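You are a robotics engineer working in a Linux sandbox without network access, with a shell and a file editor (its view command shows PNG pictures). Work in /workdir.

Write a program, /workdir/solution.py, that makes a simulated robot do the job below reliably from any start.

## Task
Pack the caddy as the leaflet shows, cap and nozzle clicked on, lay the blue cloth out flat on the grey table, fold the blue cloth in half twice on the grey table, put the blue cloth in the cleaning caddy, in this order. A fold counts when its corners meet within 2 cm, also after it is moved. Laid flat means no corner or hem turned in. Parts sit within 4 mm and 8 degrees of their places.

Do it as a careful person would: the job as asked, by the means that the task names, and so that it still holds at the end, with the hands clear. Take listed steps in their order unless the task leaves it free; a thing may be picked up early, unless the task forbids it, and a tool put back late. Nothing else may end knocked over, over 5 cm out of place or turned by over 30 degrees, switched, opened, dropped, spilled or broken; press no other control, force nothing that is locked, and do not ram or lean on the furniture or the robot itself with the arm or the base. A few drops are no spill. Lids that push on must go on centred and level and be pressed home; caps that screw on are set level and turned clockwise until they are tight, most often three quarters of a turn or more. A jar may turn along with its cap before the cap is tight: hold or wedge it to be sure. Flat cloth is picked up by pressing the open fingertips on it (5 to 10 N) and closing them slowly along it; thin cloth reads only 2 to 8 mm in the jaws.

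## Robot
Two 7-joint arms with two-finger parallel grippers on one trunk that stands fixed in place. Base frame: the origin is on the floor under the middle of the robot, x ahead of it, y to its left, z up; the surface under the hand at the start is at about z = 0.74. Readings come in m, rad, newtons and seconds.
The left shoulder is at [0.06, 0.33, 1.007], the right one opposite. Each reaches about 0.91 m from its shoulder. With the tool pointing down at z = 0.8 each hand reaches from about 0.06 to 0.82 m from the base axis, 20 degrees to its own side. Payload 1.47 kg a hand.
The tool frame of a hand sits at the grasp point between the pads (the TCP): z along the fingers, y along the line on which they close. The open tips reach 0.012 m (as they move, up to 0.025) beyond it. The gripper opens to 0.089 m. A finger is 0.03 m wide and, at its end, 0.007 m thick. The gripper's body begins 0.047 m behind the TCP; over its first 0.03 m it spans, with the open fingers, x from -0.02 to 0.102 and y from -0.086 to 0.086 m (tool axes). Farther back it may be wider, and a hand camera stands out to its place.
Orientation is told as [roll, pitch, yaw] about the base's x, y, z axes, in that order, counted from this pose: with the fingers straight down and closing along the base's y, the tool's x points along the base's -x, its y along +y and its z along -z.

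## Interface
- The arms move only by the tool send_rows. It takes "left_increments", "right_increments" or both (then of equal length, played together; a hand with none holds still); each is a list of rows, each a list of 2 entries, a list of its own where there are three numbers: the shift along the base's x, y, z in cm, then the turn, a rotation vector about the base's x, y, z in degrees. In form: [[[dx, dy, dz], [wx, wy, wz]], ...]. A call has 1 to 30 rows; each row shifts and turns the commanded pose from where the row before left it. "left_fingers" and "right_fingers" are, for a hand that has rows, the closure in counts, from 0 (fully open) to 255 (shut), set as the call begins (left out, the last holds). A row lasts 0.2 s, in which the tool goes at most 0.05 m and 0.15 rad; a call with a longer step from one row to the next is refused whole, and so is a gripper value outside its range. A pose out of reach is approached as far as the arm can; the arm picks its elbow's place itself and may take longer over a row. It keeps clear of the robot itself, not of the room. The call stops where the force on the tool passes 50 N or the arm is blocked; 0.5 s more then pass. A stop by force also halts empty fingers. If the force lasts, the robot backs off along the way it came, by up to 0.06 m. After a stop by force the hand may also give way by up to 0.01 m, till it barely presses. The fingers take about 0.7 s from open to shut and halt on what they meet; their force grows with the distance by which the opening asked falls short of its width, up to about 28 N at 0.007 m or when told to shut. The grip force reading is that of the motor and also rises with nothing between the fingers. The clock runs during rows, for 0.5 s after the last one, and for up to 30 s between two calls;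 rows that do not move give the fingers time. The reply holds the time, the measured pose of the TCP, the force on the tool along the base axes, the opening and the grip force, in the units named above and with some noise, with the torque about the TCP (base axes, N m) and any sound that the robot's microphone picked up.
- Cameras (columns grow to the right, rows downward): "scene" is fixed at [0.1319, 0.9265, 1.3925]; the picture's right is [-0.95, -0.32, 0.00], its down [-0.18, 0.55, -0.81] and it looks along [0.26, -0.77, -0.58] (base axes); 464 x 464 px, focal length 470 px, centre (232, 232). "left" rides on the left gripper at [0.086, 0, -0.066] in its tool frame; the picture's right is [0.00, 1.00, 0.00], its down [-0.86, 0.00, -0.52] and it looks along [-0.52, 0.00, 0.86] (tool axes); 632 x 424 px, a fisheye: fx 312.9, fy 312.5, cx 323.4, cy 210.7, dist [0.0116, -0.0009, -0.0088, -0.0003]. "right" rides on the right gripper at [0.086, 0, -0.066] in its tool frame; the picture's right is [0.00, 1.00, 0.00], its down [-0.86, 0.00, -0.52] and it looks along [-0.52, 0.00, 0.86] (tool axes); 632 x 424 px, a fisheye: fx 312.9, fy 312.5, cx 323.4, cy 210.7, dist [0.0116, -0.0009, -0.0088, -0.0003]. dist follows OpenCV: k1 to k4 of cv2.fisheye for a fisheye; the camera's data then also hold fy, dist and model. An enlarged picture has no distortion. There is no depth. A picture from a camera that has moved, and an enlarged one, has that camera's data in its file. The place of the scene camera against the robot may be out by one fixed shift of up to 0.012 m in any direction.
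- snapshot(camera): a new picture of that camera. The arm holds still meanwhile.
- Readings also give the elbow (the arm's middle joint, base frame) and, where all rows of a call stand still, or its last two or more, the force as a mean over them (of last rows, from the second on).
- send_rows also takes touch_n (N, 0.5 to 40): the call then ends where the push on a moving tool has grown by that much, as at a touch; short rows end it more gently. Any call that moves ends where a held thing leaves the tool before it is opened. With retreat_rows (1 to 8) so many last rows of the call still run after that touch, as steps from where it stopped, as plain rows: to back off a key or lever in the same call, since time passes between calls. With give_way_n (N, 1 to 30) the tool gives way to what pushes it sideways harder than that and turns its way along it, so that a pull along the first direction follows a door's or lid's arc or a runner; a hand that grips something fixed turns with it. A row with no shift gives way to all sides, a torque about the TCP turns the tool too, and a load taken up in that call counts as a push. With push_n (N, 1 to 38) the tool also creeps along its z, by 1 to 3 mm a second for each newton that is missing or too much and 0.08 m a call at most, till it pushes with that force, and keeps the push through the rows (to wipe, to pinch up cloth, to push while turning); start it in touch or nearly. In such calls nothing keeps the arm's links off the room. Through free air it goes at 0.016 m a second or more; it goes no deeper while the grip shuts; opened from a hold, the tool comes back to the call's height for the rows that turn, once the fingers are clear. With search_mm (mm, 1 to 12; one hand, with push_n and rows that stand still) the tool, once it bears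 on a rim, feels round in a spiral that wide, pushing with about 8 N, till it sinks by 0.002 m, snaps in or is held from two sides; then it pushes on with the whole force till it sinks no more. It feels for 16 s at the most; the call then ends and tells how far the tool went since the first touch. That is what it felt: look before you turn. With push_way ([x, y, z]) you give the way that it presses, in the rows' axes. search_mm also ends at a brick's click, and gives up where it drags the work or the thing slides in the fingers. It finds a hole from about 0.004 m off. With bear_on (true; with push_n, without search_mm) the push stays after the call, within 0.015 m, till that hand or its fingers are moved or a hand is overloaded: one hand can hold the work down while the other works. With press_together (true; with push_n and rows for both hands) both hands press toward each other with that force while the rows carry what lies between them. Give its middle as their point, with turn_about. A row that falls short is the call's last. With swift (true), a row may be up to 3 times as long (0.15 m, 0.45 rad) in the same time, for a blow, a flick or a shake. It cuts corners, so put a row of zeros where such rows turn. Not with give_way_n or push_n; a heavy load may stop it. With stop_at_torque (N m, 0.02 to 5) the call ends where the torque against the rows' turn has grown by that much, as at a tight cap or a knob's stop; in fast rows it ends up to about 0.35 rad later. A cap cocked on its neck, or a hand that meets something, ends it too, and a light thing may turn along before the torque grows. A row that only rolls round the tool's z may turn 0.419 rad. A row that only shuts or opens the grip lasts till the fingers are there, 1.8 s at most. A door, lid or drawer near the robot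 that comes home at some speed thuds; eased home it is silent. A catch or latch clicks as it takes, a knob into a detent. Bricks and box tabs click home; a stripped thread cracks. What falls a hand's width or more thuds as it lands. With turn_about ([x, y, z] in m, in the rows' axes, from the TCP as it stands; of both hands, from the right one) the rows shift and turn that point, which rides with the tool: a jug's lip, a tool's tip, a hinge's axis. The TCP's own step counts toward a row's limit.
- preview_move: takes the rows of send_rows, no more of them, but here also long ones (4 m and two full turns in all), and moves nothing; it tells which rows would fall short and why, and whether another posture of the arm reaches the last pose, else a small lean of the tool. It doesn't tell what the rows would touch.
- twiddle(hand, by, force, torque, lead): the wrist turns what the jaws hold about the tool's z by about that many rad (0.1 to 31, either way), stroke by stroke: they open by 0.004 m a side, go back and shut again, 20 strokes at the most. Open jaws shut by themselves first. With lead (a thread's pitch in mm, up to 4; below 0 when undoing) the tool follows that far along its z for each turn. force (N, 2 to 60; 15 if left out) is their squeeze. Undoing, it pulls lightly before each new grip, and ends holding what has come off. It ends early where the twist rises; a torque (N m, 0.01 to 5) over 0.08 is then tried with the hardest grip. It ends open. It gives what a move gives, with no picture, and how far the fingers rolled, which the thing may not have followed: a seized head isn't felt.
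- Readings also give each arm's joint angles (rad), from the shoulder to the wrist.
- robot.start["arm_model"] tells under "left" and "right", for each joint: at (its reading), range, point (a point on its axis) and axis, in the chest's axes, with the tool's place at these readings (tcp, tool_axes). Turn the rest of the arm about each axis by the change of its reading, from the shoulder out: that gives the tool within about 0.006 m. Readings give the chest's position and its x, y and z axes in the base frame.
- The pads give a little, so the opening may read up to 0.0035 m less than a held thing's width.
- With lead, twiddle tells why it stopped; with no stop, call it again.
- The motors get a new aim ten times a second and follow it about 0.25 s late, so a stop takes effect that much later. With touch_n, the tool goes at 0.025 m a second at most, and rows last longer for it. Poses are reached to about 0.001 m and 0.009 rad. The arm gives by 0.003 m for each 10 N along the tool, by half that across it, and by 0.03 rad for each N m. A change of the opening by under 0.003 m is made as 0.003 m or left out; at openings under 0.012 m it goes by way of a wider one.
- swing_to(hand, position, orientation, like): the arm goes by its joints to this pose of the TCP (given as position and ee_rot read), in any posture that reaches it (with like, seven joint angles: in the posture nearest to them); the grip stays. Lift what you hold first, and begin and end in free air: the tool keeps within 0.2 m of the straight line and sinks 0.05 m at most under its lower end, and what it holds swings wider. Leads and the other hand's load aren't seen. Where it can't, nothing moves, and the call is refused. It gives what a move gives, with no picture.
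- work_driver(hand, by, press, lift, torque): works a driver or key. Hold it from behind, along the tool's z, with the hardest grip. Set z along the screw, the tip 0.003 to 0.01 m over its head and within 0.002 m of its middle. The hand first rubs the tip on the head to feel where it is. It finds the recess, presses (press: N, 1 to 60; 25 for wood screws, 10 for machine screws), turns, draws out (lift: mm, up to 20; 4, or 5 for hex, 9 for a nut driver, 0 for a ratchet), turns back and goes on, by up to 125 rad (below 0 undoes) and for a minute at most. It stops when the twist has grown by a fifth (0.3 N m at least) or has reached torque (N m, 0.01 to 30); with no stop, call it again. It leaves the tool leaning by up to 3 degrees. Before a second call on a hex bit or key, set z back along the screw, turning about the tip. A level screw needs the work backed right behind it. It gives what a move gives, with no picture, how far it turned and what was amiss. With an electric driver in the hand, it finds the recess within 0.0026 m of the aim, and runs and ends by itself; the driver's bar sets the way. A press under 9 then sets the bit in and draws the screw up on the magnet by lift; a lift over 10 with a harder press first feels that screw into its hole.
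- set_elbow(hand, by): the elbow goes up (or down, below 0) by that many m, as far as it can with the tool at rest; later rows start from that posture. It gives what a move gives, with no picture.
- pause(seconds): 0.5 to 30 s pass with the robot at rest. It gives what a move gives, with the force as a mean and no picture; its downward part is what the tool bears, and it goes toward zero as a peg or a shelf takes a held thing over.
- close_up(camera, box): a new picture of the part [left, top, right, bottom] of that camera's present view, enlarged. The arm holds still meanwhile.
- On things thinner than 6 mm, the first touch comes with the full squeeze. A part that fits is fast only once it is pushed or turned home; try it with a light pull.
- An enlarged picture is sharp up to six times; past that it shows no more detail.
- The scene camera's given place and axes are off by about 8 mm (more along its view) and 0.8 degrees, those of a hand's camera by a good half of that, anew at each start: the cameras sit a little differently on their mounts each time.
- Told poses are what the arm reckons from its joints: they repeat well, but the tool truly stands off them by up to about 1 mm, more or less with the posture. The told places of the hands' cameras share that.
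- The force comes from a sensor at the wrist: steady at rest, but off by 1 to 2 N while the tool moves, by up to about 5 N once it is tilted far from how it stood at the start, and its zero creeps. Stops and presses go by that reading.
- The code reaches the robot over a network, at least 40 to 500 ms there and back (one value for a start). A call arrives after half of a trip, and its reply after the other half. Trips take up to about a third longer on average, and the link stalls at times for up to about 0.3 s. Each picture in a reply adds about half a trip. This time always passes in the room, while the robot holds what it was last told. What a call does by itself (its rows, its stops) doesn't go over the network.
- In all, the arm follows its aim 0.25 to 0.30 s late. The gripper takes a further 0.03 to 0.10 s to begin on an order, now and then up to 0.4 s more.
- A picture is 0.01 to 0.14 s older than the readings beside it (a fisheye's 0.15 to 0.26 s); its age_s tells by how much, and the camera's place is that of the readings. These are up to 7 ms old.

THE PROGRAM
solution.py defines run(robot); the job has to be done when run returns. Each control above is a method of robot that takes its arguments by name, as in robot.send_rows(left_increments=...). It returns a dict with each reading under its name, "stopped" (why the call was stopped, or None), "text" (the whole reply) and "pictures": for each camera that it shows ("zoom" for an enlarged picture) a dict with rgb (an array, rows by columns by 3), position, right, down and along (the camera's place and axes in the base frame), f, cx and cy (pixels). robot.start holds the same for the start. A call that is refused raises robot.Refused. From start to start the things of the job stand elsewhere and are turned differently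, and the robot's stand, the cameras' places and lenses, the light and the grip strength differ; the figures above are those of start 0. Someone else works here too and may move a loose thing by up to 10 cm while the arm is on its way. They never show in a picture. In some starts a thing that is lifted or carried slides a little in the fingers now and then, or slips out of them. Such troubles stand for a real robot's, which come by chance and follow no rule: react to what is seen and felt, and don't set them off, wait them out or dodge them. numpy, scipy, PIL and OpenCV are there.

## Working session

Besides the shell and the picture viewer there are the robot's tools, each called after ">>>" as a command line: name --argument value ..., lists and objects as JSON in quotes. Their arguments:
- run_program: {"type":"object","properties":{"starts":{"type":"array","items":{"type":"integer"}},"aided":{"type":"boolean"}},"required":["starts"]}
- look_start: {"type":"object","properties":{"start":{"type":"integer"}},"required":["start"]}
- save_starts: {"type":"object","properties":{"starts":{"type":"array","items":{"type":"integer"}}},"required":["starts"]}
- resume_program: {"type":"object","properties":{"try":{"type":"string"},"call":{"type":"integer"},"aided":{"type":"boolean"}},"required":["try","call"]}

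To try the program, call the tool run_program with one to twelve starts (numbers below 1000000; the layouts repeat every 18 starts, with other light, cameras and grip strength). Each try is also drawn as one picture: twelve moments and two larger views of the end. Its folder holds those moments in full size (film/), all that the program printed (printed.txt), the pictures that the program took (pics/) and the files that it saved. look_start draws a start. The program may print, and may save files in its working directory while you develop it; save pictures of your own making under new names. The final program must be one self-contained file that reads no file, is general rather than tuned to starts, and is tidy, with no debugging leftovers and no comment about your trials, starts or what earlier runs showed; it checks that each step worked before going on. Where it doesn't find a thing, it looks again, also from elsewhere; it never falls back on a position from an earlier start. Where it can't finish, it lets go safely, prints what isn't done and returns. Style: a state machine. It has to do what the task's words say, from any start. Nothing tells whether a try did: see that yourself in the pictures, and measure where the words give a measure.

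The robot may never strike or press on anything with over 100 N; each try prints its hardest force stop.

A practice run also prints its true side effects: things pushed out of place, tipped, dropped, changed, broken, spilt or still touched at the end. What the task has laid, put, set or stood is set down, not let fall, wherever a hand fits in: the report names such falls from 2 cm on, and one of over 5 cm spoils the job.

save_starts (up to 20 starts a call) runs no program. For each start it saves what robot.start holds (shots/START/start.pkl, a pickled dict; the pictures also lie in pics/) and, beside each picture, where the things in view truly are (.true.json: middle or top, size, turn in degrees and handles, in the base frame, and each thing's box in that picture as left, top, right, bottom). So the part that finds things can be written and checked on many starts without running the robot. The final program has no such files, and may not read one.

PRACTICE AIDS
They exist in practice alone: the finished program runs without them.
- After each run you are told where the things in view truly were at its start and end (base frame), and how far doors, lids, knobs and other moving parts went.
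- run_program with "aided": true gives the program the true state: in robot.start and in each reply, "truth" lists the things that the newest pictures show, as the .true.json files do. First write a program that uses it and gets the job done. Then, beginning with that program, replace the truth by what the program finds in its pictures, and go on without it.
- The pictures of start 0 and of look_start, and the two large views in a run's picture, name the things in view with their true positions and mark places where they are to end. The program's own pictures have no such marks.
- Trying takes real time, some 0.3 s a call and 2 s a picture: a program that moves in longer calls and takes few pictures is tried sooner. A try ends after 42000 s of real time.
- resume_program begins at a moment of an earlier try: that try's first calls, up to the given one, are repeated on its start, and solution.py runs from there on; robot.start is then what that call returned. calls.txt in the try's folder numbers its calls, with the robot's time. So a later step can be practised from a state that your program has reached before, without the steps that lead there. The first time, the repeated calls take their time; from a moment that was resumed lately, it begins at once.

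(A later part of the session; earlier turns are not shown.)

```bash
cd /workdir && cat src/f_cloth.py
```

```text
# ---------------------------------------------------------------- the cloth

CLOTH_SIDE, CLOTH_LEVEL, INSET = 0.35, TABLE + 0.002, 0.018


@dataclass
class Pinch:
    """A place on a hem: the hem's direction from there to the other hand's place, its outward normal, and how much it
    looks like a hem that lies flat. The hand's camera points to the other hand at a corner, elsewhere away from it."""
    point: np.ndarray
    along: np.ndarray
    out: np.ndarray
    score: float
    at_corner: bool

    def pose(self, gap=0.04, outside=0.005):
        """Fingers astride the hem, the outer one on the table, and a little way in from a corner."""
        p = self.point + INSET * self.at_corner * self.along - (gap / 2 - outside) * self.out
        return at_height(p, LOW), tool_axes(azimuth_of(self.along if self.at_corner else -self.along))


@dataclass
class Corner:
    """A corner of the cloth's outline: the two edges that leave it, clockwise and counter-clockwise round the cloth,
    and how much it looks like a corner of the hem that lies flat."""
    point: np.ndarray
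    edges: np.ndarray
    score: float = 1.0

    @property
    def outward(self):
        return -unit(self.edges.sum(0))

    def pinch(self, direction):
        """The place beside the corner on that one of its edges which runs most nearly that way."""
        along = self.edges[(self.edges @ direction).argmax()]
        out = np.cross(along, UP) * np.sign(np.cross(along, UP) @ self.outward)
        return Pinch(self.point, along, out, self.score, True)


def fit_line(points):
    """A point on the best line through the points, and its direction from the first to the last."""
    middle = points.mean(0)
    along = np.linalg.svd(points - middle, full_matrices=False)[2][0]
    return middle, along if along @ (points[-1] - points[0]) > 0 else -along


def meeting_point(first, second):
    (a, along_a), (b, along_b) = first, second
    return a + along_a * np.cross(b - a, along_b)[2] / (np.cross(along_a, along_b)[2] or 1e-9)


class Outline:
    """The cloth's outline in a picture, laid on the table: counter-clockwise, a point to the millimetre."""

    def __init__(self, view, level=CLOTH_LEVEL):
        self.view = view
        blue = cv2.morphologyEx(np.uint8(view.coloured("blue") & ~view.fingers), cv2.MORPH_OPEN, np.ones((3, 3)))
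        contours = cv2.findContours(blue, cv2.RETR_EXTERNAL, cv2.CHAIN_APPROX_NONE)[0]
        pixels = max(contours, key=cv2.contourArea, default=np.zeros((1, 1, 2), int))[:, 0]
        unseen = cv2.dilate(np.uint8(np.pad(view.fingers, 1, constant_values=True)), np.ones((9, 9)))[1:-1, 1:-1]
        points = np.c_[view.on_level(gaussian_filter1d(np.float64(pixels), 1.5, axis=0, mode="wrap"), level),
                       unseen[pixels[:, 1], pixels[:, 0]]]
        area = cv2.contourArea(np.float32(points[:, :2]), oriented=True)
        points = np.r_[points, points[:1]][::1 if area > 0 else -1]
        walked = np.r_[0, np.cumsum(np.minimum(np.linalg.norm(np.diff(points[:, :2], axis=0), axis=1), 0.01))]
        millimetres = np.arange(0, walked[-1] + 1e-9, 0.001)
        points = np.column_stack([np.interp(millimetres, walked, column) for column in points.T])
        self.points, self.seen, self.area = points[:, :3], points[:, 3] < 0.5, abs(area)

    def stretch(self, start, first, last):
        """The points from so many millimetres along the outline to so many, either way."""
        steps = (start + np.arange(first, last, np.sign(last - first))) % len(self.points)
        return self.points[steps][self.seen[steps]]

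    def unevenness(self, points):
        """How much the cloth's shade varies over those points; creases and ridges make it vary."""
        shade = self.view.sample(self.view.rgb[..., 2], points)
        shade = shade[shade > 0]
        return shade.std() / shade.mean() if len(shade) else 1.0

    def hem_at(self, index, spin):
        """The place at that point for a hand that comes along the outline counter-clockwise (1) or clockwise (-1)."""
        points = self.stretch(index, -25 * spin, 40 * spin)
        if len(points) < 45:
            return None
        middle, ahead = fit_line(points)
        out = spin * np.cross(ahead, UP)
        point = middle + (self.points[index % len(self.points)] - middle) @ ahead * ahead
        offsets = np.array(list(product(np.linspace(-0.02, 0.02, 6), np.linspace(-0.04, -0.004, 6))))
        score = 1 - np.abs((points - middle) @ out).max() / 0.005 - 4 * self.unevenness(point + offsets @ [ahead, out])
        return Pinch(point, -ahead, out, score, False)

    def corner_at(self, index, near=4, far=22):
        sides = [self.stretch(index, way * near, way * far) for way in (-1, 1)]
        if min(len(side) for side in sides) < 0.4 * (far - near):
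            return None
        lines = [fit_line(side) for side in sides]
        point, edges = meeting_point(*lines), np.array([along for _, along in lines])
        runs = []
        for way, along in zip((-1, 1), edges):
            away = self.stretch(index, way * near, way * 120) - point
            astray = np.abs(np.cross(away, along)[:, 2]) > 0.0012 + 0.08 * (away @ along)
            runs.append(away[np.r_[astray, True].argmax() - 1] @ along * ~astray[0])
        blunt = np.linalg.norm(self.points[index] - point) - 2 * self.view.grain(point)
        shares = np.array(list(product(np.linspace(0.004, 0.03, 6), repeat=2)))
        uneven = self.unevenness(point + shares[shares.sum(1) < 0.045] @ edges)
        score = (1 - abs(angle(*edges) - np.pi / 2) / 0.6 - max(blunt, 0) / 0.004 - 4 * uneven
                 - np.clip(1 - np.array(runs) / 0.045, 0, 1).sum())
        return Corner(point, edges, score)

    @cached_property
    def corners(self):
        """The places where the outline turns by about a right angle, the best first."""
        before, after = (unit(way * (np.roll(self.points, -9 * way, 0) - self.points)) for way in (-1, 1))
        turning = np.arctan2(np.cross(before, after)[:, 2], (before * after).sum(1)) * self.seen
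        peaks = np.flatnonzero((turning > 0.75) & (turning == maximum_filter1d(turning, 21, mode="wrap")))
        found = [self.corner_at(index) for index in peaks]
        return sorted((corner for corner in found if corner and corner.score > -2), key=lambda corner: -corner.score)

    def index_of(self, point):
        return int(np.linalg.norm(self.points - point, axis=1).argmin())

    def hollow(self, start, length):
        """How deep the deepest bay is in a stretch of the outline; a free hem has none."""
        points = np.float32(self.stretch(start, 0, length)[::5, :2])
        hull = cv2.convexHull(points)
        return max((cv2.pointPolygonTest(hull, (float(x), float(y)), True) for x, y in points), default=1.0)

    def corner_near(self, point, outward, within):
        """The best corner near that point which faces about that way."""
        near = [corner for corner in self.corners
                if np.linalg.norm((corner.point - point)[:2]) < within and angle(corner.outward, outward) < 0.7]
        return max(near, key=lambda corner: corner.score - 25 * np.linalg.norm((corner.point - point)[:2]),
                   default=None)

    def pinch_near(self, expected, within):
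        """The same kind of place to pinch as the expected one, near it and turned about the same way."""
        if expected.at_corner:
            corner = (self.corner_near(expected.point, expected.out - expected.along, within)
                      or self.square_corner(Corner(expected.point, np.array([expected.along, -expected.out])), 0.015))
            return corner and corner.pinch(expected.along)
        seen = self.hem_at(self.index_of(expected.point), int(np.sign(np.cross(expected.along, expected.out)[2])))
        fits = seen and np.linalg.norm(seen.point - expected.point) < within and angle(seen.out, expected.out) < 0.5
        return seen if fits else None

    def square_corner(self, expected, within):
        """Where two straight sides would meet near the expected corner, whether or not its tip is curled."""
        near = np.linalg.norm(self.points - expected.point, axis=1) < within + 0.03
        tip = int(np.where(near, self.points @ expected.outward, -9).argmax())
        corner = self.corner_at(tip, 20, 60) if near.any() else None
        fits = corner and np.linalg.norm(corner.point - expected.point) < within and abs(np.dot(*corner.edges)) < 0.3
        return corner if fits else None

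    def distance_to(self, point):
        return np.linalg.norm(self.points - point, axis=1).min()

    @cached_property
    def quad(self):
        """The outline taken as four straight sides, if it is all in view."""
        if self.area < 0.01 or self.seen.mean() < 0.9:
            return None
        box = cv2.boxPoints(cv2.minAreaRect(np.float32(self.points[:, :2])))
        ends = np.sort([(self.points[:, :2] @ way).argmax() for way in box - box.mean(0)])
        lengths = (np.roll(ends, -1) - ends) % len(self.points)
        sides = [self.stretch(end, 3, max(length - 3, 4)) for end, length in zip(ends, lengths)]
        if min(len(side) for side in sides) < 60:
            return None
        lines = [fit_line(side[len(side) // 8:-len(side) // 8]) for side in sides]
        points = np.array([meeting_point(lines[i - 1], lines[i]) for i in range(4)])
        dents = [np.cross(along, side - middle)[:, 2].max() for side, (middle, along) in zip(sides, lines)]
        return Quad(points, self.points[ends], np.array(dents))


@dataclass
class Quad:
    """Four sides, counter-clockwise: where they meet, the outline's tips there, and how far each is dented."""
    points: np.ndarray
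    tips: np.ndarray
    dents: np.ndarray

    @property
    def centre(self):
        return self.points.mean(0)

    @property
    def lengths(self):
        return np.linalg.norm(np.roll(self.points, -1, 0) - self.points, axis=1)

    def corner(self, direction):
        """The corner that lies most nearly that way from the middle."""
        i = int((unit(self.points - self.centre) @ direction).argmax())
        return Corner(self.points[i], unit(self.points[[i - 1, (i + 1) % 4]] - self.points[i]))

    def normal(self, direction):
        """The outward normal of the side that faces most nearly that way."""
        normals = unit(np.cross(np.roll(self.points, -1, 0) - self.points, UP))
        return normals[(normals @ direction).argmax()]

    def pinches(self, out):
        """The hands' places at the two ends of the side with that normal."""
        line = np.cross(out, UP)
        return {hand: self.corner(out + side * line).pinch(-side * line) for hand, side in SIDE.items()}

    def skew(self, out):
        """How far the side with that normal is shifted against the opposite one, towards the left hand's end."""
        left, right = (pinch.point for pinch in self.pinches(out).values())
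        far_right, far_left = (pinch.point for pinch in self.pinches(-out).values())
        return (left + right - far_left - far_right) @ unit(far_left - far_right) / 2

    def measures(self, long, short, within):
        """Whether the sides are straight and of those lengths."""
        expected = np.array([long, short] * 2)
        off = min(np.abs(self.lengths - sides).max() for sides in (expected, expected[::-1]))
        return off < within and self.dents.max() < 0.6 * within

    def is_flat(self, within):
        """A hem that is turned in shortens two sides; a corner that is turned in leaves a dent."""
        full_sized = self.lengths.min() > CLOTH_SIDE - within and self.lengths.max() < CLOTH_SIDE + 0.02
        return full_sized and self.dents.max() < within


# ---------------------------------------------------------------- how to handle the cloth

HANG, LOW = 1.12, TABLE + 0.0275
LAYING = [(-0.2335, HANG), (-0.2335, 1.1), (-0.18, 1.076), (-0.135, 1.058), (-0.1, 1.038), (0.0915, 0.82),
          (0.1315, 0.804)]
BRUSHING = [(0.1, HANG + 0.005), (0.1, 1.096), (0.07, 1.078), (0.0, 1.066), (-0.1, 1.05), (-0.16, 1.04), (-0.2, 1.09)]
HALVING = [(0.065, HANG + 0.005), (0.062, 1.096), (0.035, 1.078), (-0.04, 1.066), (-0.075, 1.052), (-0.11, 1.03),
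           (-0.2, 0.915), (-0.16, 0.885), (-0.12, 0.845)]
TAKE_FROM_SIDE, TAKE_APART, OVERHANG = 0.014, 0.127, 0.019
STOWING = [(-0.141, 1.15), (-0.141, 1.04), (-0.141, 0.99), (-0.111, 0.965), (-0.061, 0.93), (0.059, 0.818),
           (0.087, 0.794)]


@dataclass
class Hem:
    """A hem stretched between the hands: a point that its middle passes over, the direction to the left hand,
    its outward normal, half the distance between the hands, and the hand, if any, that holds it short of a corner."""
    middle: np.ndarray
    line: np.ndarray
    out: np.ndarray
    half: float = 0.157
    short_hand: str = None

    def poses(self, along, z):
        """Both hands' poses at that distance outward and that height; they lean forward where the reach is long."""
        poses = {}
        for hand, side in SIDE.items():
            p = at_height(self.middle + side * self.half * self.line + along * self.out, z)
            reaching = np.clip(2.5 * (np.hypot(p[0], p[1] - 0.33 * side) - 0.6) + z - HANG, 0, 0.4)
            camera = side * self.line * (1 if hand == self.short_hand else -1)
            poses[hand] = p, turn([0, -reaching, 0]) @ tool_axes(azimuth_of(camera))
        return poses

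    def routes(self, stations):
        return {hand: [self.poses(*station)[hand] for station in stations] for hand in HANDS}

    def border(self, first, last):
        """Points over the ground that the cloth covers between two stations."""
        points = box_points((first, last), (-self.half - 0.018, self.half + 0.018), (0, 0), 0.02)
        return self.middle + points @ [self.out, self.line, UP]


def hands_apart(poses):
    """The least distance between the two hands while they pinch."""
    left, right = (p + hand_shape(0.0, 0.05)[1] @ R.T for p, R in poses.values())
    return np.linalg.norm(left[:, None] - right, axis=-1).min()


def holding_poses(pinches):
    """The hands' poses once both have pinched; and the hand, if the places are so close that one is needed,
    that goes first and draws its corner back to make room."""
    poses, first = {hand: pinches[hand].pose() for hand in HANDS}, "right" if pinches["right"].at_corner else "left"
    if hands_apart(poses) > 0.04:
        return poses, None
    p, R = poses[first]
    return poses | {first: (p - 0.04 * pinches[first].along + 0.03 * UP, R)}, first


def wheeling(starts, ends):
    """Routes that take both hands from one pair of poses to another, wheeling round the point between them."""
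    middles = [(poses["left"][0] + poses["right"][0]) / 2 for poses in (starts, ends)]
    spans = [(poses["left"][0] - poses["right"][0]) / 2 for poses in (starts, ends)]
    swing = (azimuth_of(spans[1]) - azimuth_of(spans[0]) + np.pi) % (2 * np.pi) - np.pi
    routes = {hand: [] for hand in HANDS}
    for share, (hand, side) in product(np.linspace(0, 1, 7)[1:], SIDE.items()):
        half = np.interp(share, (0, 1), np.linalg.norm(spans, axis=1)) * heading(azimuth_of(spans[0]) + share * swing)
        R = turn(share * rotvec(ends[hand][1] @ starts[hand][1].T)) @ starts[hand][1]
        routes[hand].append((middles[0] + share * (middles[1] - middles[0]) + side * half, R))
    return routes


def hoisting(poses, hem):
    """Routes from the table up to where the cloth hangs before it is laid out."""
    lifted = {hand: (p + 0.05 * UP, R) for hand, (p, R) in poses.items()}
    return {hand: [lifted[hand]] + route for hand, route in wheeling(lifted, hem.poses(*LAYING[0])).items()}


def peeling(poses, centre, strip):
    """Routes that peel the flat cloth off the table by a hem, and bring it to where it hangs before the first fold."""
    span = poses["left"][0] - poses["right"][0]
    line, half = unit(at_height(span, 0)), np.linalg.norm(span) / 2
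    lifted = Hem(centre, line, np.cross(UP, line), half)
    rising = lifted.routes([(0.07, 1.0), (0.04, HANG + 0.01)])
    hanging = replace(strip, half=half).poses(*HALVING[0])
    turning = wheeling({hand: route[-1] for hand, route in rising.items()}, hanging)
    return {hand: [(p + 0.03 * UP, R)] + rising[hand] + turning[hand] for hand, (p, R) in poses.items()}


def by_tip(tip, R, gap, side):
    """The tool's place when the end of the pad on that side is at the tip."""
    return tip - tip_length(gap) * R[:, 2] - gap / 2 * R[:, 1] * np.sign(R[:, 1] @ side)


def side_by_side(corner, end, open_side):
    """For each hand, its place on the end of a strip and its camera's direction, away from the other hand."""
    first = "left" if open_side[1] > 0 else "right"
    return {first: (corner - TAKE_FROM_SIDE * open_side, open_side),
            other(first): (corner - (TAKE_FROM_SIDE + TAKE_APART) * open_side, -open_side)}


def under_edge(x, y, z, lean=30, gap=0.08):
    """The right hand's pose, leaning over the table's edge by so many degrees, with its lower pad's end there."""
    R = turn([0, -np.radians(lean), 0]) @ tool_axes(-np.pi / 2)
    return by_tip(np.array([x, y, z]), R, gap, -heading(0)), R


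class ClothPlanner:
    """Chooses where on the table the cloth is handled, and from which side."""

    def __init__(self, body, room):
        self.arms, self.room = body.arms, room
        heights = room.heights(with_cloth=False)
        self.obstacles = Obstacles(heights)
        bare = np.uint8((heights < TABLE + 0.004) & (GRID[..., 0] < FAR_EDGE - 0.05))
        inside, outside = (cv2.distanceTransform(mask, cv2.DIST_L2, 5) for mask in (bare, 1 - bare))
        self.free = CELL * (inside - outside)

    def has_room(self, p, R, gap):
        """For each pose, whether the hand keeps clear of what stands on the table."""
        fingers, rest = hand_shape(0.0, gap)
        return ((self.obstacles.clearance(p + 0.004 * UP, R, fingers, 0.0025) > 0)
                & (self.obstacles.clearance(p, R, rest, 0.008) > 0))

    def free_run(self, p, R, shifts):
        """How many of those shifts, from the first on, a hand that is open to pinch can make."""
        return int(np.r_[self.has_room(p + shifts, np.array([R] * len(shifts)), 0.04), False].argmin())

    def ease(self, options, gap=0.05, apart=0.0):
        """For each option, a route for each hand in it: the joints' slack, less where a hand comes too near something
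        or the arms too near each other; below zero it can't be done."""
        eases, spines = [], []
        for hand in options[0]:
            p, R = (np.array(column) for column in zip(*(pose for option in options for pose in option[hand])))
            q = self.arms[hand].postures(p, R)
            slack = np.minimum(self.arms[hand].slack(q), 0.3)
            ease = np.where(self.has_room(p, R, gap), slack, -0.5).reshape(len(options), -1)
            wraps = (np.abs(np.diff(q[:, 6].reshape(ease.shape), axis=1)) > np.pi).any(1)
            eases.append(np.where(wraps, -0.5, ease.min(1)))
            spines.append(self.arms[hand].spine(q))
        if len(spines) == 2:
            distances = np.linalg.norm(spines[0][:, :, None] - spines[1][:, None], axis=-1)
            eases.append(8 * (distances.reshape(len(options), -1).min(1) - apart))
        return np.min(eases, axis=0)

    def room_for(self, points):
        return float(look_up(self.free, points).min())

    def flat_place(self, way):
        """Where to lay the cloth, away from the robot (1) or towards it (-1), and how much room it has there."""
        hems = [Hem(np.array([x, y, TABLE]), heading(yaw + np.pi / 2), way * heading(yaw)) for x, y, yaw in
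                product(np.arange(0.43, 0.545, 0.01), np.arange(-0.13, 0.17, 0.005), np.radians(range(-24, 25, 6)))]
        rooms = np.array([self.room_for(hem.border(-0.19, 0.18)) for hem in hems])
        merits = np.minimum(rooms, 0.035) - [0.08 * abs(hem.middle[0] - 0.46) + 0.03 * abs(hem.middle[1])
                                             + 0.015 * abs(hem.line[0]) for hem in hems]
        best = np.argsort(-merits)[:60]
        eases = self.ease([hems[i].routes(LAYING[::2] + [(0.185, 0.804)]) for i in best])
        i = best[np.argmax(merits[best] + 0.04 * eases - (eases < 0.03))]
        return hems[i], rooms[i]

    def strip_place(self):
        """Where the open side of the once folded cloth is to lie, so that the hands can then work side by side on it
        and push it to where the right hand can reach under the table's edge."""
        hems = []
        turns = np.radians(range(66, 85, 3))
        for x, y, turned in product(np.arange(0.41, 0.48, 0.015), np.arange(-0.09, 0.15, 0.015), turns):
            out = -heading(turned)
            hems.append(Hem(np.array([x, y, TABLE]) + CLOTH_SIDE / 4 * out, heading(turned + np.pi / 2), out))
        exits = np.array([hem.middle + (NEAR_EDGE - hem.middle[0]) / hem.line[0] * hem.line for hem in hems])
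        rooms = np.array([self.room_for(np.r_[hem.border(-0.2, 0.05), np.linspace(point, point - 0.19 * hem.out, 10)])
                          for hem, point in zip(hems, exits)])
        merits = 8 * np.minimum(rooms, 0.03) - 5 * np.maximum(-0.04 - exits[:, 1], 0)
        best = np.argsort(-merits, kind="stable")[:max((merits > 0.12).sum(), 30)]
        hems = [hems[i] for i in best]
        halving = self.ease([hem.routes(HALVING[:1] + HALVING[4::2] + [(0.01, 0.81)]) for hem in hems], apart=0.15)
        quartering = self.ease([{hand: [(at_height(place + along * hem.line, z), tool_axes(azimuth_of(camera)))
                                        for along, z in ((-0.18, LOW), (0, 0.89), (0.19, LOW + 0.01))]
                                 for hand, (place, camera) in side_by_side(hem.middle, hem.line, hem.out).items()}
                                for hem in hems])
        return hems[np.argmax(np.minimum(halving, quartering) + merits[best])]

    def side_to_lift(self, quad, strip):
        """The normal of the hem for the first fold. A cloth is never quite square: the hem should be one whose skew
        leaves the lower layer standing out at the strip's far end, where the second fold takes both layers."""
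        near, right, left = (quad.normal(heading(azimuth)) for azimuth in (np.pi, -np.pi / 2, np.pi / 2))
        if quad.skew(near) > -0.002:
            return near
        options = []
        for out in (right, left):
            poses = {hand: pinch.pose() for hand, pinch in quad.pinches(out).items()}
            options.append({hand: [poses[hand]] + route for hand, route in peeling(poses, quad.centre, strip).items()})
        return (near, right, left)[np.argmax([0.02, *np.minimum(self.ease(options, 0.04, 0.11), 0.09)])]

    def stowing(self):
        """The right hand's poses that draw the cloth, hanging by its open corner, along a diagonal of the caddy's tray,
        and the way that it goes. The cloth lands the same way up as it lay, or its layers would slide apart."""
        caddy, options = self.room.slabs[CADDY], []
        tray = caddy.place([0, -0.045, 0])
        for tilt, across in product(np.radians([33, 22, 10]), (1, -1)):
            way = unit(caddy.place([across, -1, 0]) - caddy.centre)
            start, aside = tray - (0.054 - 0.066 * tilt) * np.cross(UP, way), 0.02 * unit(tray - caddy.centre)
            R = tool_axes(azimuth_of(way) + np.pi / 2, tilt)
            route = [(at_height(start + along * way + aside * (along < 0), z), R) for along, z in STOWING]
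            options.append((route, way))
        eases = self.ease([{"right": route} for route, _ in options], 0.03)
        return options[int(np.argmax(np.minimum(eases, 0.15)))]
```

```bash
cd /workdir && for f in runs/04[5789]*/log.txt; do a=$(grep "CHECK_FIRST_FOLD" $f | tail -1 | sed 's/.*MISS/MISS/' | cut -c1-50); b=$(grep " PUSH_TO_EDGE" $f | head -1 | sed 's/.*SPREAD//; s/ at.*//'); c=$(grep " FINISH" $f | tail -1 | sed 's/.*SPREAD//; s/ at.*//'); echo "$(basename $(dirname $f)) $a |$b |$c" | cut -c1-230; done
```

```text
045_start36 MISS 8 11 [7 4 0] [ 8 -8 -2] | xy 12 3d 13 [[-7, -5, 1], [2, 4, 6], [4, 2, 7], [2, 0, 0]] | xy 16 3d 19 [[6, -8, 1], [-6, 1, 8], [-6, 3, 11], [7, 2, 0]]
045_start38 MISS 8 7 [8 4 0] [ 5 -5 -2] | xy 10 3d 15 [[-6, -5, 2], [-1, 5, 13], [3, 1, 14], [4, -1, 0]] | xy 10 3d 16 [[4, 1, 1], [-2, -4, 12], [-6, -2, 14], [2, 3, 0]]
045_start39 MISS 4 6 [4 2 0] [ 1 -6 -2] | xy 7 3d 13 [[-4, -2, 3], [0, 3, 13], [3, -3, 13], [1, 1, 0]] | xy 9 3d 17 [[3, -2, 5], [-3, -1, 14], [-3, 5, 16], [1, -1, 0]]
045_start40 MISS 10 17 [5 9 2] [-10 -14   0] | xy 23 3d 31 [[-5, -6, 0], [0, 3, 2], [-7, -6, 5], [13, 8, 23]] | xy 16 3d 20 [[2, 4, 0], [2, -3, 1], [6, 2, 6], [-9, -4, 15]]
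045_start42 MISS 6 9 [6 3 0] [ 6 -7 -2] | xy 8 3d 14 [[-3, -3, 1], [-2, 4, 13], [0, 0, 13], [4, 1, 0]] | xy 3 3d 11 [[-1, 1, 5], [1, 0, 10], [-1, -2, 11], [1, 1, 0]]
045_start44  | |
045_start47 MISS 9 9 [9 3 0] [ 9 -3 -2] | xy 14 3d 14 [[-5, -8, 1], [1, 6, 3], [0, 5, 5], [4, -2, 0]] | xy 16 3d 19 [[6, -6, 3], [-7, 4, 11], [-6, 4, 12], [7, -3, 0]]
045_start48 MISS 6 6 [ 5 -4  0] [ 3 -5 -2] | xy 10 3d 16 [[0, -3, 2], [-3, 3, 9], [-3, 3, 12], [6, -3, 0]] | xy 8 3d 19 [[4, 2, 11], [-2, -3, 17], [-3, -3, 18], [1, 4, 0]]
045_start50 MISS 10 7 [ 4 -3 -9] [ 6 -3 -2] | xy 14 3d 22 [[-4, -4, 2], [1, 7, 10], [3, 4, 20], [1, -7, 0]] | xy 14 3d 20 [[7, 0, 7], [-5, -4, 11], [-7, -1, 14], [6, 6, 0]]
045_start51 MISS 7 3 [6 4 0] [ 0 -3 -2] | xy 13 3d 18 [[-2, -7, 1], [-2, 6, 9], [-1, 6, 14], [4, -3, 0]] | xy 14 3d 17 [[-7, 2, 2], [6, 3, 10], [6, 1, 11], [-6, -5, 0]]
045_start52 MISS 2 8 [ 2  1 -1] [ 4 -7 -2] | xy 7 3d 15 [[-3, -3, 3], [1, 4, 13], [4, 0, 15], [-2, -2, 0]] | xy 7 3d 14 [[3, 0, 2], [-3, -2, 12], [-3, 2, 13], [4, 1, 0]]
045_start53 MISS 5 9 [ 4  2 -3] [ 5 -8 -2] | xy 10 3d 16 [[-1, -4, 1], [-1, 6, 13], [0, 0, 13], [3, -3, 0]] | xy 12 3d 16 [[6, -1, 2], [-6, -2, 12], [-3, 3, 14], [5, 1, 0]]
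047_start54 MISS 9 10 [9 3 0] [ 9 -5 -2] | xy 13 3d 19 [[-1, -3, 1], [-5, 4, 5], [-3, -3, 16], [8, 2, 0]] |
047_start55 MISS 7 5 [ 7  0 -1] [ 3 -4 -2] | xy 12 3d 15 [[-5, 5, 2], [0, -2, 9], [2, -6, 11], [3, 4, 0]] | xy 17 3d 19 [[1, 8, 11], [-2, -5, 9], [-2, -9, 10], [3, 7, 0]]
047_start57  | |
047_start58 MISS 8 6 [ 8  1 -1] [ 4 -4 -2] | xy 16 3d 22 [[-6, 5, 2], [-3, -3, 7], [6, -6, 18], [3, 6, 0]] | xy 14 3d 20 [[3, -7, 1], [1, 3, 7], [-3, 6, 16], [-1, -3, 0]]
047_start59 MISS 7 4 [ 7  2 -1] [ 2 -4 -2] | xy 13 3d 17 [[-3, 4, 1], [-3, -4, 12], [2, -7, 11], [4, 6, 0]] | xy 13 3d 14 [[-3, -6, 4], [4, 2, 9], [3, 7, 9], [-4, -3, 0]]
047_start61 MISS 4 7 [ 4  1 -1] [ 3 -7 -2] | xy 11 3d 15 [[-4, 3, 2], [-1, 0, 10], [4, -6, 12], [1, 4, 0]] | xy 13 3d 14 [[0, -5, 7], [0, 3, 3], [0, 8, 2], [0, -5, 0]]
047_start62  | |
047_start63 MISS 3 7 [ 3  1 -1] [ 5 -5 -2] | xy 8 3d 16 [[0, -3, 2], [-1, 5, 6], [-1, 1, 15], [3, -3, 0]] | xy 8 3d 17 [[3, -1, 2], [-4, 0, 7], [-2, 3, 16], [4, -1, 0]]
047_start64 MISS 6 5 [6 0 0] [ 3 -4 -2] | xy 12 3d 14 [[-3, 4, 2], [-3, -3, 6], [2, -7, 8], [4, 5, 0]] | xy 10 3d 16 [[-4, -2, 14], [3, 0, 14], [5, 4, 13], [-4, -2, 0]]
047_start67 MISS 2 5 [ 0  1 -2] [ 3 -4 -2] | xy 14 3d 19 [[-4, 3, 3], [2, -2, 14], [5, -6, 13], [-4, 5, 0]] | xy 15 3d 15 [[1, -7, 4], [1, 4, 8], [1, 8, 9], [-1, -5, 0]]
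047_start68 MISS 3 7 [ 3 -1 -1] [ 7 -2 -2] | xy 26 3d 31 [[-8, 1, 2], [-5, -1, 6], [18, -1, 20], [-4, 0, 0]] | xy 19 3d 21 [[5, -6, 4], [0, -2, 6], [-6, 10, 14], [3, -1, 0]]
047_start69 MISS 7 3 [5 5 0] [ 1 -2 -2] | xy 10 3d 18 [[-5, 1, 1], [-1, -3, 10], [5, -3, 15], [0, 6, 0]] | xy 16 3d 18 [[4, 6, 2], [-4, -1, 11], [-4, -8, 12], [4, 1, 0]]
048_start72 MISS 7 19 [7 3 0] [  8 -17  -3] | xy 14 3d 14 [[-4, -7, 2], [1, 5, 4], [2, 6, 5], [2, -3, 0]] | xy 14 3d 15 [[4, -4, 0], [-7, -1, 7], [-6, 1, 8], [7, 2, 0]]
048_start73 MISS 6 5 [6 2 0] [ 3 -4 -2] | xy 7 3d 13 [[-3, -1, 2], [-2, 2, 12], [1, -1, 11], [4, 1, 0]] | xy 7 3d 11 [[0, 1, 6], [1, 0, 6], [-2, -4, 9], [2, 2, 0]]
048_start74 MISS 7 7 [3 7 0] [ 2 -7 -2] | xy 10 3d 18 [[-4, -4, 1], [-2, 4, 16], [6, -4, 16], [-1, 3, 0]] | xy 10 3d 17 [[4, -1, 2], [0, -4, 12], [-6, 3, 16], [0, 1, 0]]
048_start75 MISS 7 16 [0 7 1] [ -8 -14   0] |#230 t=582 real=1440 PUSH_TO_EDGE gaps 88.4 88.7 apart 512 open 0.28 top 32 C [[270, -11, 1], [271, -4, 2], [272, -29, 9], [477, 79, 11]] |#257 t=650 real=1716 FINISH gaps 88.4 88.7 apa
048_start77 MISS 10 7 [10  1 -1] [ 4 -6 -2] | xy 10 3d 14 [[-4, 1, 1], [-2, 0, 8], [1, -4, 12], [6, 2, 0]] | xy 13 3d 14 [[-1, -7, 4], [1, 2, 8], [1, 7, 10], [-2, -2, 0]]
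048_start78 MISS 5 29 [5 2 2] [-18 -23   0] | xy 42 3d 46 [[-6, 1, 0], [-3, 4, 2], [-4, -22, 3], [12, 18, 23]] |
048_start80 MISS 5 5 [ 5  1 -1] [ 5  0 -2] | xy 6 3d 13 [[-3, 0, 1], [-1, 0, 12], [2, -1, 13], [3, 2, 0]] | xy 13 3d 15 [[1, 6, 6], [-2, -4, 9], [0, -7, 10], [2, 4, 0]]
048_start82 MISS 5 6 [ 5  1 -3] [ 4 -5 -2] | xy 7 3d 11 [[-2, 2, 3], [-3, 1, 9], [1, -5, 10], [3, 2, 0]] | xy 9 3d 14 [[-3, -2, 13], [0, -1, 14], [3, 5, 11], [-2, -2, 0]]
048_start84 MISS 6 6 [ 6 -1 -1] [ 3 -6 -2] | xy 6 3d 12 [[-3, 1, 2], [-2, 2, 11], [2, -3, 12], [3, 1, 0]] | xy 8 3d 15 [[2, -4, 2], [1, -1, 13], [-2, 4, 15], [0, 0, 0]]
048_start86 MISS 9 7 [ 7 -3 -5] [ 7 -1 -1] | xy 8 3d 17 [[-6, 1, 2], [3, 1, 11], [1, 0, 17], [3, -2, 0]] | xy 11 3d 17 [[4, -4, 6], [-4, 0, 6], [-5, 3, 15], [3, 1, 0]]
048_start88 MISS 3 5 [ 3  1 -1] [ 3 -4 -2] | xy 7 3d 14 [[-3, 1, 2], [-1, 1, 11], [3, -3, 13], [0, 2, 0]] | xy 9 3d 14 [[2, -3, 4], [-1, 1, 10], [-2, 5, 11], [0, -4, 0]]
048_start89 MISS 17 7 [-1 17  3] [ 7 -3 -2] | xy 21 3d 22 [[2, -5, 0], [-2, -4, 3], [1, -6, 9], [-1, 15, 0]] | xy 13 3d 19 [[1, -1, 1], [3, 0, 6], [3, 4, 14], [-8, -3, 0]]
049_start21 MISS 4 2 [ 4  2 -1] [ 1 -1 -2] | xy 8 3d 13 [[-2, 1, 1], [-3, -1, 12], [2, -4, 11], [3, 4, 0]] | xy 11 3d 15 [[0, -5, 3], [2, 1, 10], [0, 6, 12], [-3, -3, 0]]
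049_start22 MISS 3 3 [ 2  2 -1] [3 1 0] | xy 7 3d 12 [[-2, 1, 2], [-4, 0, 11], [4, -2, 11], [2, 2, 0]] | xy 8 3d 13 [[1, -1, 2], [2, -3, 8], [-5, 3, 11], [2, 1, 0]]
049_start24  | |
049_start25 MISS 6 8 [ 6  0 -1] [ 7 -4 -2] | xy 9 3d 13 [[-4, 1, 2], [-3, 1, 5], [5, -3, 11], [2, 2, 0]] | xy 4 3d 13 [[1, 0, 11], [-1, -2, 13], [0, 2, 10], [1, 0, 0]]
049_start29 MISS 3 8 [2 2 1] [-7  5  0] | xy 24 3d 28 [[2, 1, 25], [0, -1, 0], [-10, -9, 1], [7, 8, 17]] | xy 18 3d 26 [[-5, 8, 19], [7, -6, 0], [8, -6, 14], [-10, 2, 20]]
049_start31 MISS 14 5 [12  2 -8] [ 5  0 -1] | xy 13 3d 19 [[1, 0, 3], [-6, 0, 14], [-3, 1, 15], [7, -2, 0]] | xy 9 3d 15 [[0, 2, 5], [0, -5, 12], [-2, 0, 12], [0, 4, 0]]
049_start33 MISS 5 8 [ 4 -3 -1] [-1 -8 -2] | xy 7 3d 15 [[-1, 0, 1], [-3, 2, 14], [1, 0, 14], [4, -1, 0]] | xy 5 3d 15 [[1, 1, 3], [-1, 2, 11], [-1, -3, 15], [0, 0, 0]]
049_start39 MISS 13 5 [13 -2 -1] [ 1 -5 -2] | xy 13 3d 22 [[-4, 2, 8], [-4, 1, 18], [0, -4, 19], [9, 0, 0]] | xy 13 3d 16 [[5, -7, 4], [-1, -4, 13], [-3, 5, 14], [0, 6, 0]]
049_start43 MISS 7 9 [2 7 1] [ 0 -9 -2] | xy 8 3d 13 [[0, -4, 0], [-2, 1, 7], [3, 0, 12], [0, 4, 0]] | xy 5 3d 11 [[2, -1, 6], [1, 0, 10], [-3, 0, 11], [-1, 0, 0]]
049_start49 MISS 3 11 [ 2  2 -1] [11  0 -1] | xy 7 3d 18 [[-2, -3, 3], [0, -1, 18], [3, 2, 17], [0, 0, 0]] | xy 8 3d 16 [[3, -3, 2], [-1, -3, 12], [-4, 2, 15], [3, 2, 0]]
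049_start56 MISS 3 10 [ 3 -2 -1] [  0 -10  -3] | xy 6 3d 15 [[1, -2, 1], [-2, 1, 11], [-2, 1, 14], [4, -1, 0]] | xy 13 3d 16 [[1, 2, 0], [2, -5, 9], [1, -4, 10], [-5, 7, 0]]
049_start65 MISS 4 8 [ 4  2 -1] [ 5 -6 -2] | xy 8 3d 15 [[-4, -1, 2], [-1, 2, 6], [4, -2, 15], [0, 1, 0]] | xy 8 3d 16 [[2, -3, 1], [-3, 0, 7], [1, 5, 14], [1, -3, 0]]
```

```bash
cd /workdir && grep -h -B1 -A1 "left the tool" runs/04[57]*/log.txt | cut -c1-200; echo; grep -A8 "stow way" runs/049_start25/log.txt | cut -c1-250; grep -n "CADDY = " -A8 src/c_parts.py | head -30
```

```text
#72 t=186.4 real=273 CARRY_PART cap | r [0.3036 0.248  0.7914] gap 28.1
   #73 send_rows STOP stopped in row 17 (right hand): the held thing left the tool; the commanded pose is now the measured one
   #73 send_rows TEXT heard: thud
--
#63 t=136.5 real=227 CARRY_PART blower | l [0.5201 0.2813 0.7741] gap 42.8
   #64 send_rows STOP stopped in row 6 (left hand): the held thing left the tool; the commanded pose is now the measured one
      NOT ARRIVED left [207.3 434.5 -60.6] q [ 0.81   0.377 -0.419  2.117 -0.101  0.681 -1.19 ] want [ 1.0981  0.5636  0.0005  1.6542  0.3675  0.693  -0.9916]
--
      holds [('l', 1.5, 0.7828)]
   #97 send_rows STOP stopped in row 24 (left hand): the held thing left the tool; the commanded pose is now the measured one
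#97 t=269 real=578 LAY_HALF gaps 0.0 2.5 apart 299 open 0.13 top 373 C [[517, -204, 69], [573, -186, 357], [614, -123, 45], [526, -163, 1]]
--
#32 t=70.5 real=117 CARRY_PART brush | r [0.4896 0.2421 0.8111] gap 16.8
   #33 send_rows STOP stopped in row 19 (right hand): the held thing left the tool; the commanded pose is now the measured one
      NOT ARRIVED right [ 75.9 154.5 -25.8] q [-0.349  0.335  0.241  1.969  0.677  0.88  -1.871] want [-0.5072  0.1417  0.0001  2.1475  0.8083  1.0158 -2.0535]
--
#77 t=232.2 real=540 CARRY_PART brush | r [ 0.4497 -0.3348  1.1008] gap 16.7
   #78 send_rows STOP stopped in row 5 (right hand): the held thing left the tool; the commanded pose is now the measured one
   #78 send_rows TEXT heard: thud

      stow way -10 own [ 1. -1.] cam 79 ease 0.30
      holds [('r', 4.3, 1.15)]
      confirm True 0.78 [ 0.4257 -0.5055  0.769 ] [0.427, -0.501, 0.755]
#235 t=503 real=1470 CHECK_STOWED gaps 88.8 35.3 apart 940 open 0.26 top 31 SPREAD xy 4 3d 13 [[1, 0, 11], [-1, -2, 13], [0, 2, 10], [1, 0, 0]] at [ 586 -572  758]
      change_posture right [ 0.3874 -0.5349  1.0193] [-0.63  -0.527 -0.028  2.473  0.246  0.93  -0.78 ]
#239 t=509 real=1479 FINISH gaps 88.8 88.8 apart 867 open 0.26 top 31 SPREAD xy 4 3d 13 [[1, 0, 11], [-1, -2, 13], [0, 2, 10], [1, 0, 0]] at [ 586 -572  758]
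375:CADDY = Slab(CADDY_TOP, "tan", (-0.123, -0.155, 0.123, 0.155), [(-0.118, -0.15, 0.118, 0.078)], HOLES.values())
376-BOARD = Slab(BOARD_TOP, "wood", (-0.04, -0.16, 0.04, 0.16), holes=[(0, 0, 0.009)], pegs=[(0, 0.06, 0), (0, -0.06, 0)])
377-
378-
379-@dataclass
380-class Laid:
381-    """A slab on the table, by the middle of its top and its turn, and how well the picture bore that out."""
382-    slab: Slab
383-    centre: np.ndarray
```

```bash
cd /workdir && cat > t/st1.py <<'EOF'
import re,glob,numpy as np
for f in sorted(glob.glob('runs/04[5789]*/log.txt')+glob.glob('runs/05*/log.txt')):
    s=open(f).read()
    m=re.findall(r'FINISH.*SPREAD xy (\d+) 3d (\d+) (\[\[.*\]\]) at \[([^\]]*)\]',s)
    y=re.findall(r'slab tan True \[([^\]]*)\] (\d+)',s); c=re.findall(r'confirm True [\d.]+ \[([^\]]*)\] \[([^\]]*)\]',s); w=re.findall(r'stow way (-?\d+) own \[([^\]]*)\] cam (-?\d+)',s)
    if not(m and y and w): continue
    xy,d3,C,at=m[-1]; C=np.array(eval(C))+np.array(at.split(),float)
    cen=1000*np.array(c[-1][1].split(','),float) if c else 1000*np.array(y[-1][0].split(),float)
    a=np.radians(int(y[-1][1])); R=np.array([[np.cos(a),np.sin(a)],[-np.sin(a),np.cos(a)]])
    o=(C[:,:2]-cen[:2])@R.T
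    du=118-np.abs(o[:,0]); dv=150+o[:,1]
    print(f[5:-8].ljust(13),'across',w[-1][1].split()[0],'xy',xy.rjust(2),'3d',d3,'to side wall',du.round().astype(int),'to end wall',dv.round().astype(int),'z',(C[:,2]-745).astype(int))
EOF
python3 t/st1.py
```

```text
045_start36   across -1. xy 16 3d 19 to side wall [ 2 11 13 12] to end wall [12 24 24 11] z [ 2  9 12  1]
045_start38   across -1. xy 10 3d 16 to side wall [19 23 27 22] to end wall [20 27 26 19] z [ 2 13 15  1]
045_start39   across -1. xy  9 3d 17 to side wall [19 23 28 21] to end wall [22 26 23 23] z [ 6 15 17  1]
045_start40   across -1. xy 16 3d 20 to side wall [11  8  7 17] to end wall [21 27 21 33] z [ 1  2  7 16]
045_start42   across 1. xy  3 3d 11 to side wall [37 39 36 39] to end wall [1 2 3 1] z [11 16 17  6]
045_start47   across 1. xy 16 3d 19 to side wall [34 50 49 35] to end wall [1 4 4 4] z [ 4 12 13  1]
045_start48   across 1. xy  8 3d 19 to side wall [29 36 37 29] to end wall [1 2 3 5] z [12 18 19  1]
045_start50   across -1. xy 14 3d 20 to side wall [12 15 18 18] to end wall [13 25 25 10] z [ 8 12 15  1]
045_start51   across -1. xy 14 3d 17 to side wall [ 8  9 11 16] to end wall [17 30 30 17] z [ 3 11 12  1]
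045_start52   across 1. xy  7 3d 14 to side wall [28 34 31 26] to end wall [1 3 6 1] z [ 3 13 14  1]
045_start53   across -1. xy 12 3d 16 to side wall [ 7  7 12  9] to end wall [17 29 26 18] z [ 3 13 15  1]
047_start55   across 1. xy 17 3d 19 to side wall [35 24 21 36] to end wall [ 2  9 12  4] z [12 10 11  1]
047_start58   across -1. xy 14 3d 20 to side wall [ 8 14 19 13] to end wall [25 17 16 23] z [ 2  8 17  1]
047_start59   across 1. xy 13 3d 14 to side wall [40 31 30 40] to end wall [ 1  5 10  4] z [ 5 10 10  1]
047_start61   across 1. xy 13 3d 14 to side wall [33 29 26 33] to end wall [ 0  7 11  0] z [15 11 10  8]
047_start63   across -1. xy  8 3d 17 to side wall [14 13 17 14] to end wall [17 24 22 16] z [ 3  8 17  1]
047_start64   across 1. xy 10 3d 16 to side wall [38 31 28 38] to end wall [0 1 5 0] z [15 15 14  1]
047_start67   across -1. xy 15 3d 15 to side wall [ 9 19 22 12] to end wall [15  9  7 15] z [ 5  9 10  1]
047_start68   across -1. xy 19 3d 21 to side wall [ 4 10 23  9] to end wall [17 19 18 16] z [ 5  7 15  1]
047_start69   across -1. xy 16 3d 18 to side wall [13 20 26 18] to end wall [25 17 16 25] z [ 3 12 13  1]
048_start72   across -1. xy 14 3d 15 to side wall [11 14 16 17] to end wall [20 31 30 17] z [1 8 9 1]
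048_start73   across 1. xy  7 3d 11 to side wall [49 49 44 51] to end wall [0 2 2 1] z [27 27 30 21]
048_start74   across -1. xy 10 3d 17 to side wall [10 13 21 14] to end wall [23 27 23 23] z [ 3 13 17  1]
048_start77   across 1. xy 13 3d 14 to side wall [31 26 24 30] to end wall [ 1  9 13  6] z [ 5  9 11  1]
048_start80   across 1. xy 13 3d 15 to side wall [36 28 28 36] to end wall [ 1  7 11  3] z [ 7 10 11  1]
048_start82   across 1. xy  9 3d 14 to side wall [32 29 26 31] to end wall [2 2 8 2] z [14 15 12  1]
048_start84   across 1. xy  8 3d 15 to side wall [33 31 30 31] to end wall [ 3  6 11  7] z [ 3 14 16  1]
048_start86   across -1. xy 11 3d 17 to side wall [ 7 15 18 12] to end wall [20 25 25 19] z [ 7  7 16  1]
048_start88   across 1. xy  9 3d 14 to side wall [34 34 32 36] to end wall [ 1  6 10  1] z [ 6 12 13  2]
048_start89   across -1. xy 13 3d 19 to side wall [11 12 16 10] to end wall [22 20 20 32] z [ 2  7 15  1]
049_start21   across -1. xy 11 3d 15 to side wall [11 14 20 14] to end wall [23 18 16 24] z [ 4 11 13  1]
049_start22   across -1. xy  8 3d 13 to side wall [ 8  7 16  8] to end wall [24 25 23 22] z [ 3  9 12  1]
049_start25   across 1. xy  4 3d 13 to side wall [28 30 27 28] to end wall [0 0 2 0] z [24 26 23 13]
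049_start29   across 1. xy 18 3d 26 to side wall [45 28 27 47] to end wall [8 0 1 0] z [26  7 21 27]
049_start31   across -1. xy  9 3d 15 to side wall [11  5 10 13] to end wall [39 42 42 38] z [ 6 13 13  1]
049_start33   across -1. xy  5 3d 15 to side wall [11 10 15 12] to end wall [25 23 22 23] z [ 4 12 16  1]
049_start39   across -1. xy 13 3d 16 to side wall [ 9 15 23 22] to end wall [5 8 4 1] z [ 5 14 15  1]
049_start43   across 1. xy  5 3d 11 to side wall [30 30 33 32] to end wall [0 2 4 3] z [ 7 11 12  1]
049_start49   across -1. xy  8 3d 16 to side wall [11 13 19 16] to end wall [14 17 17 11] z [ 3 13 16  1]
049_start56   across -1. xy 13 3d 16 to side wall [ 7  4  5 14] to end wall [12 18 18 10] z [ 1 10 11  1]
049_start65   across 1. xy  8 3d 16 to side wall [26 32 30 27] to end wall [ 4  5 11  4] z [ 2  8 15  1]
```

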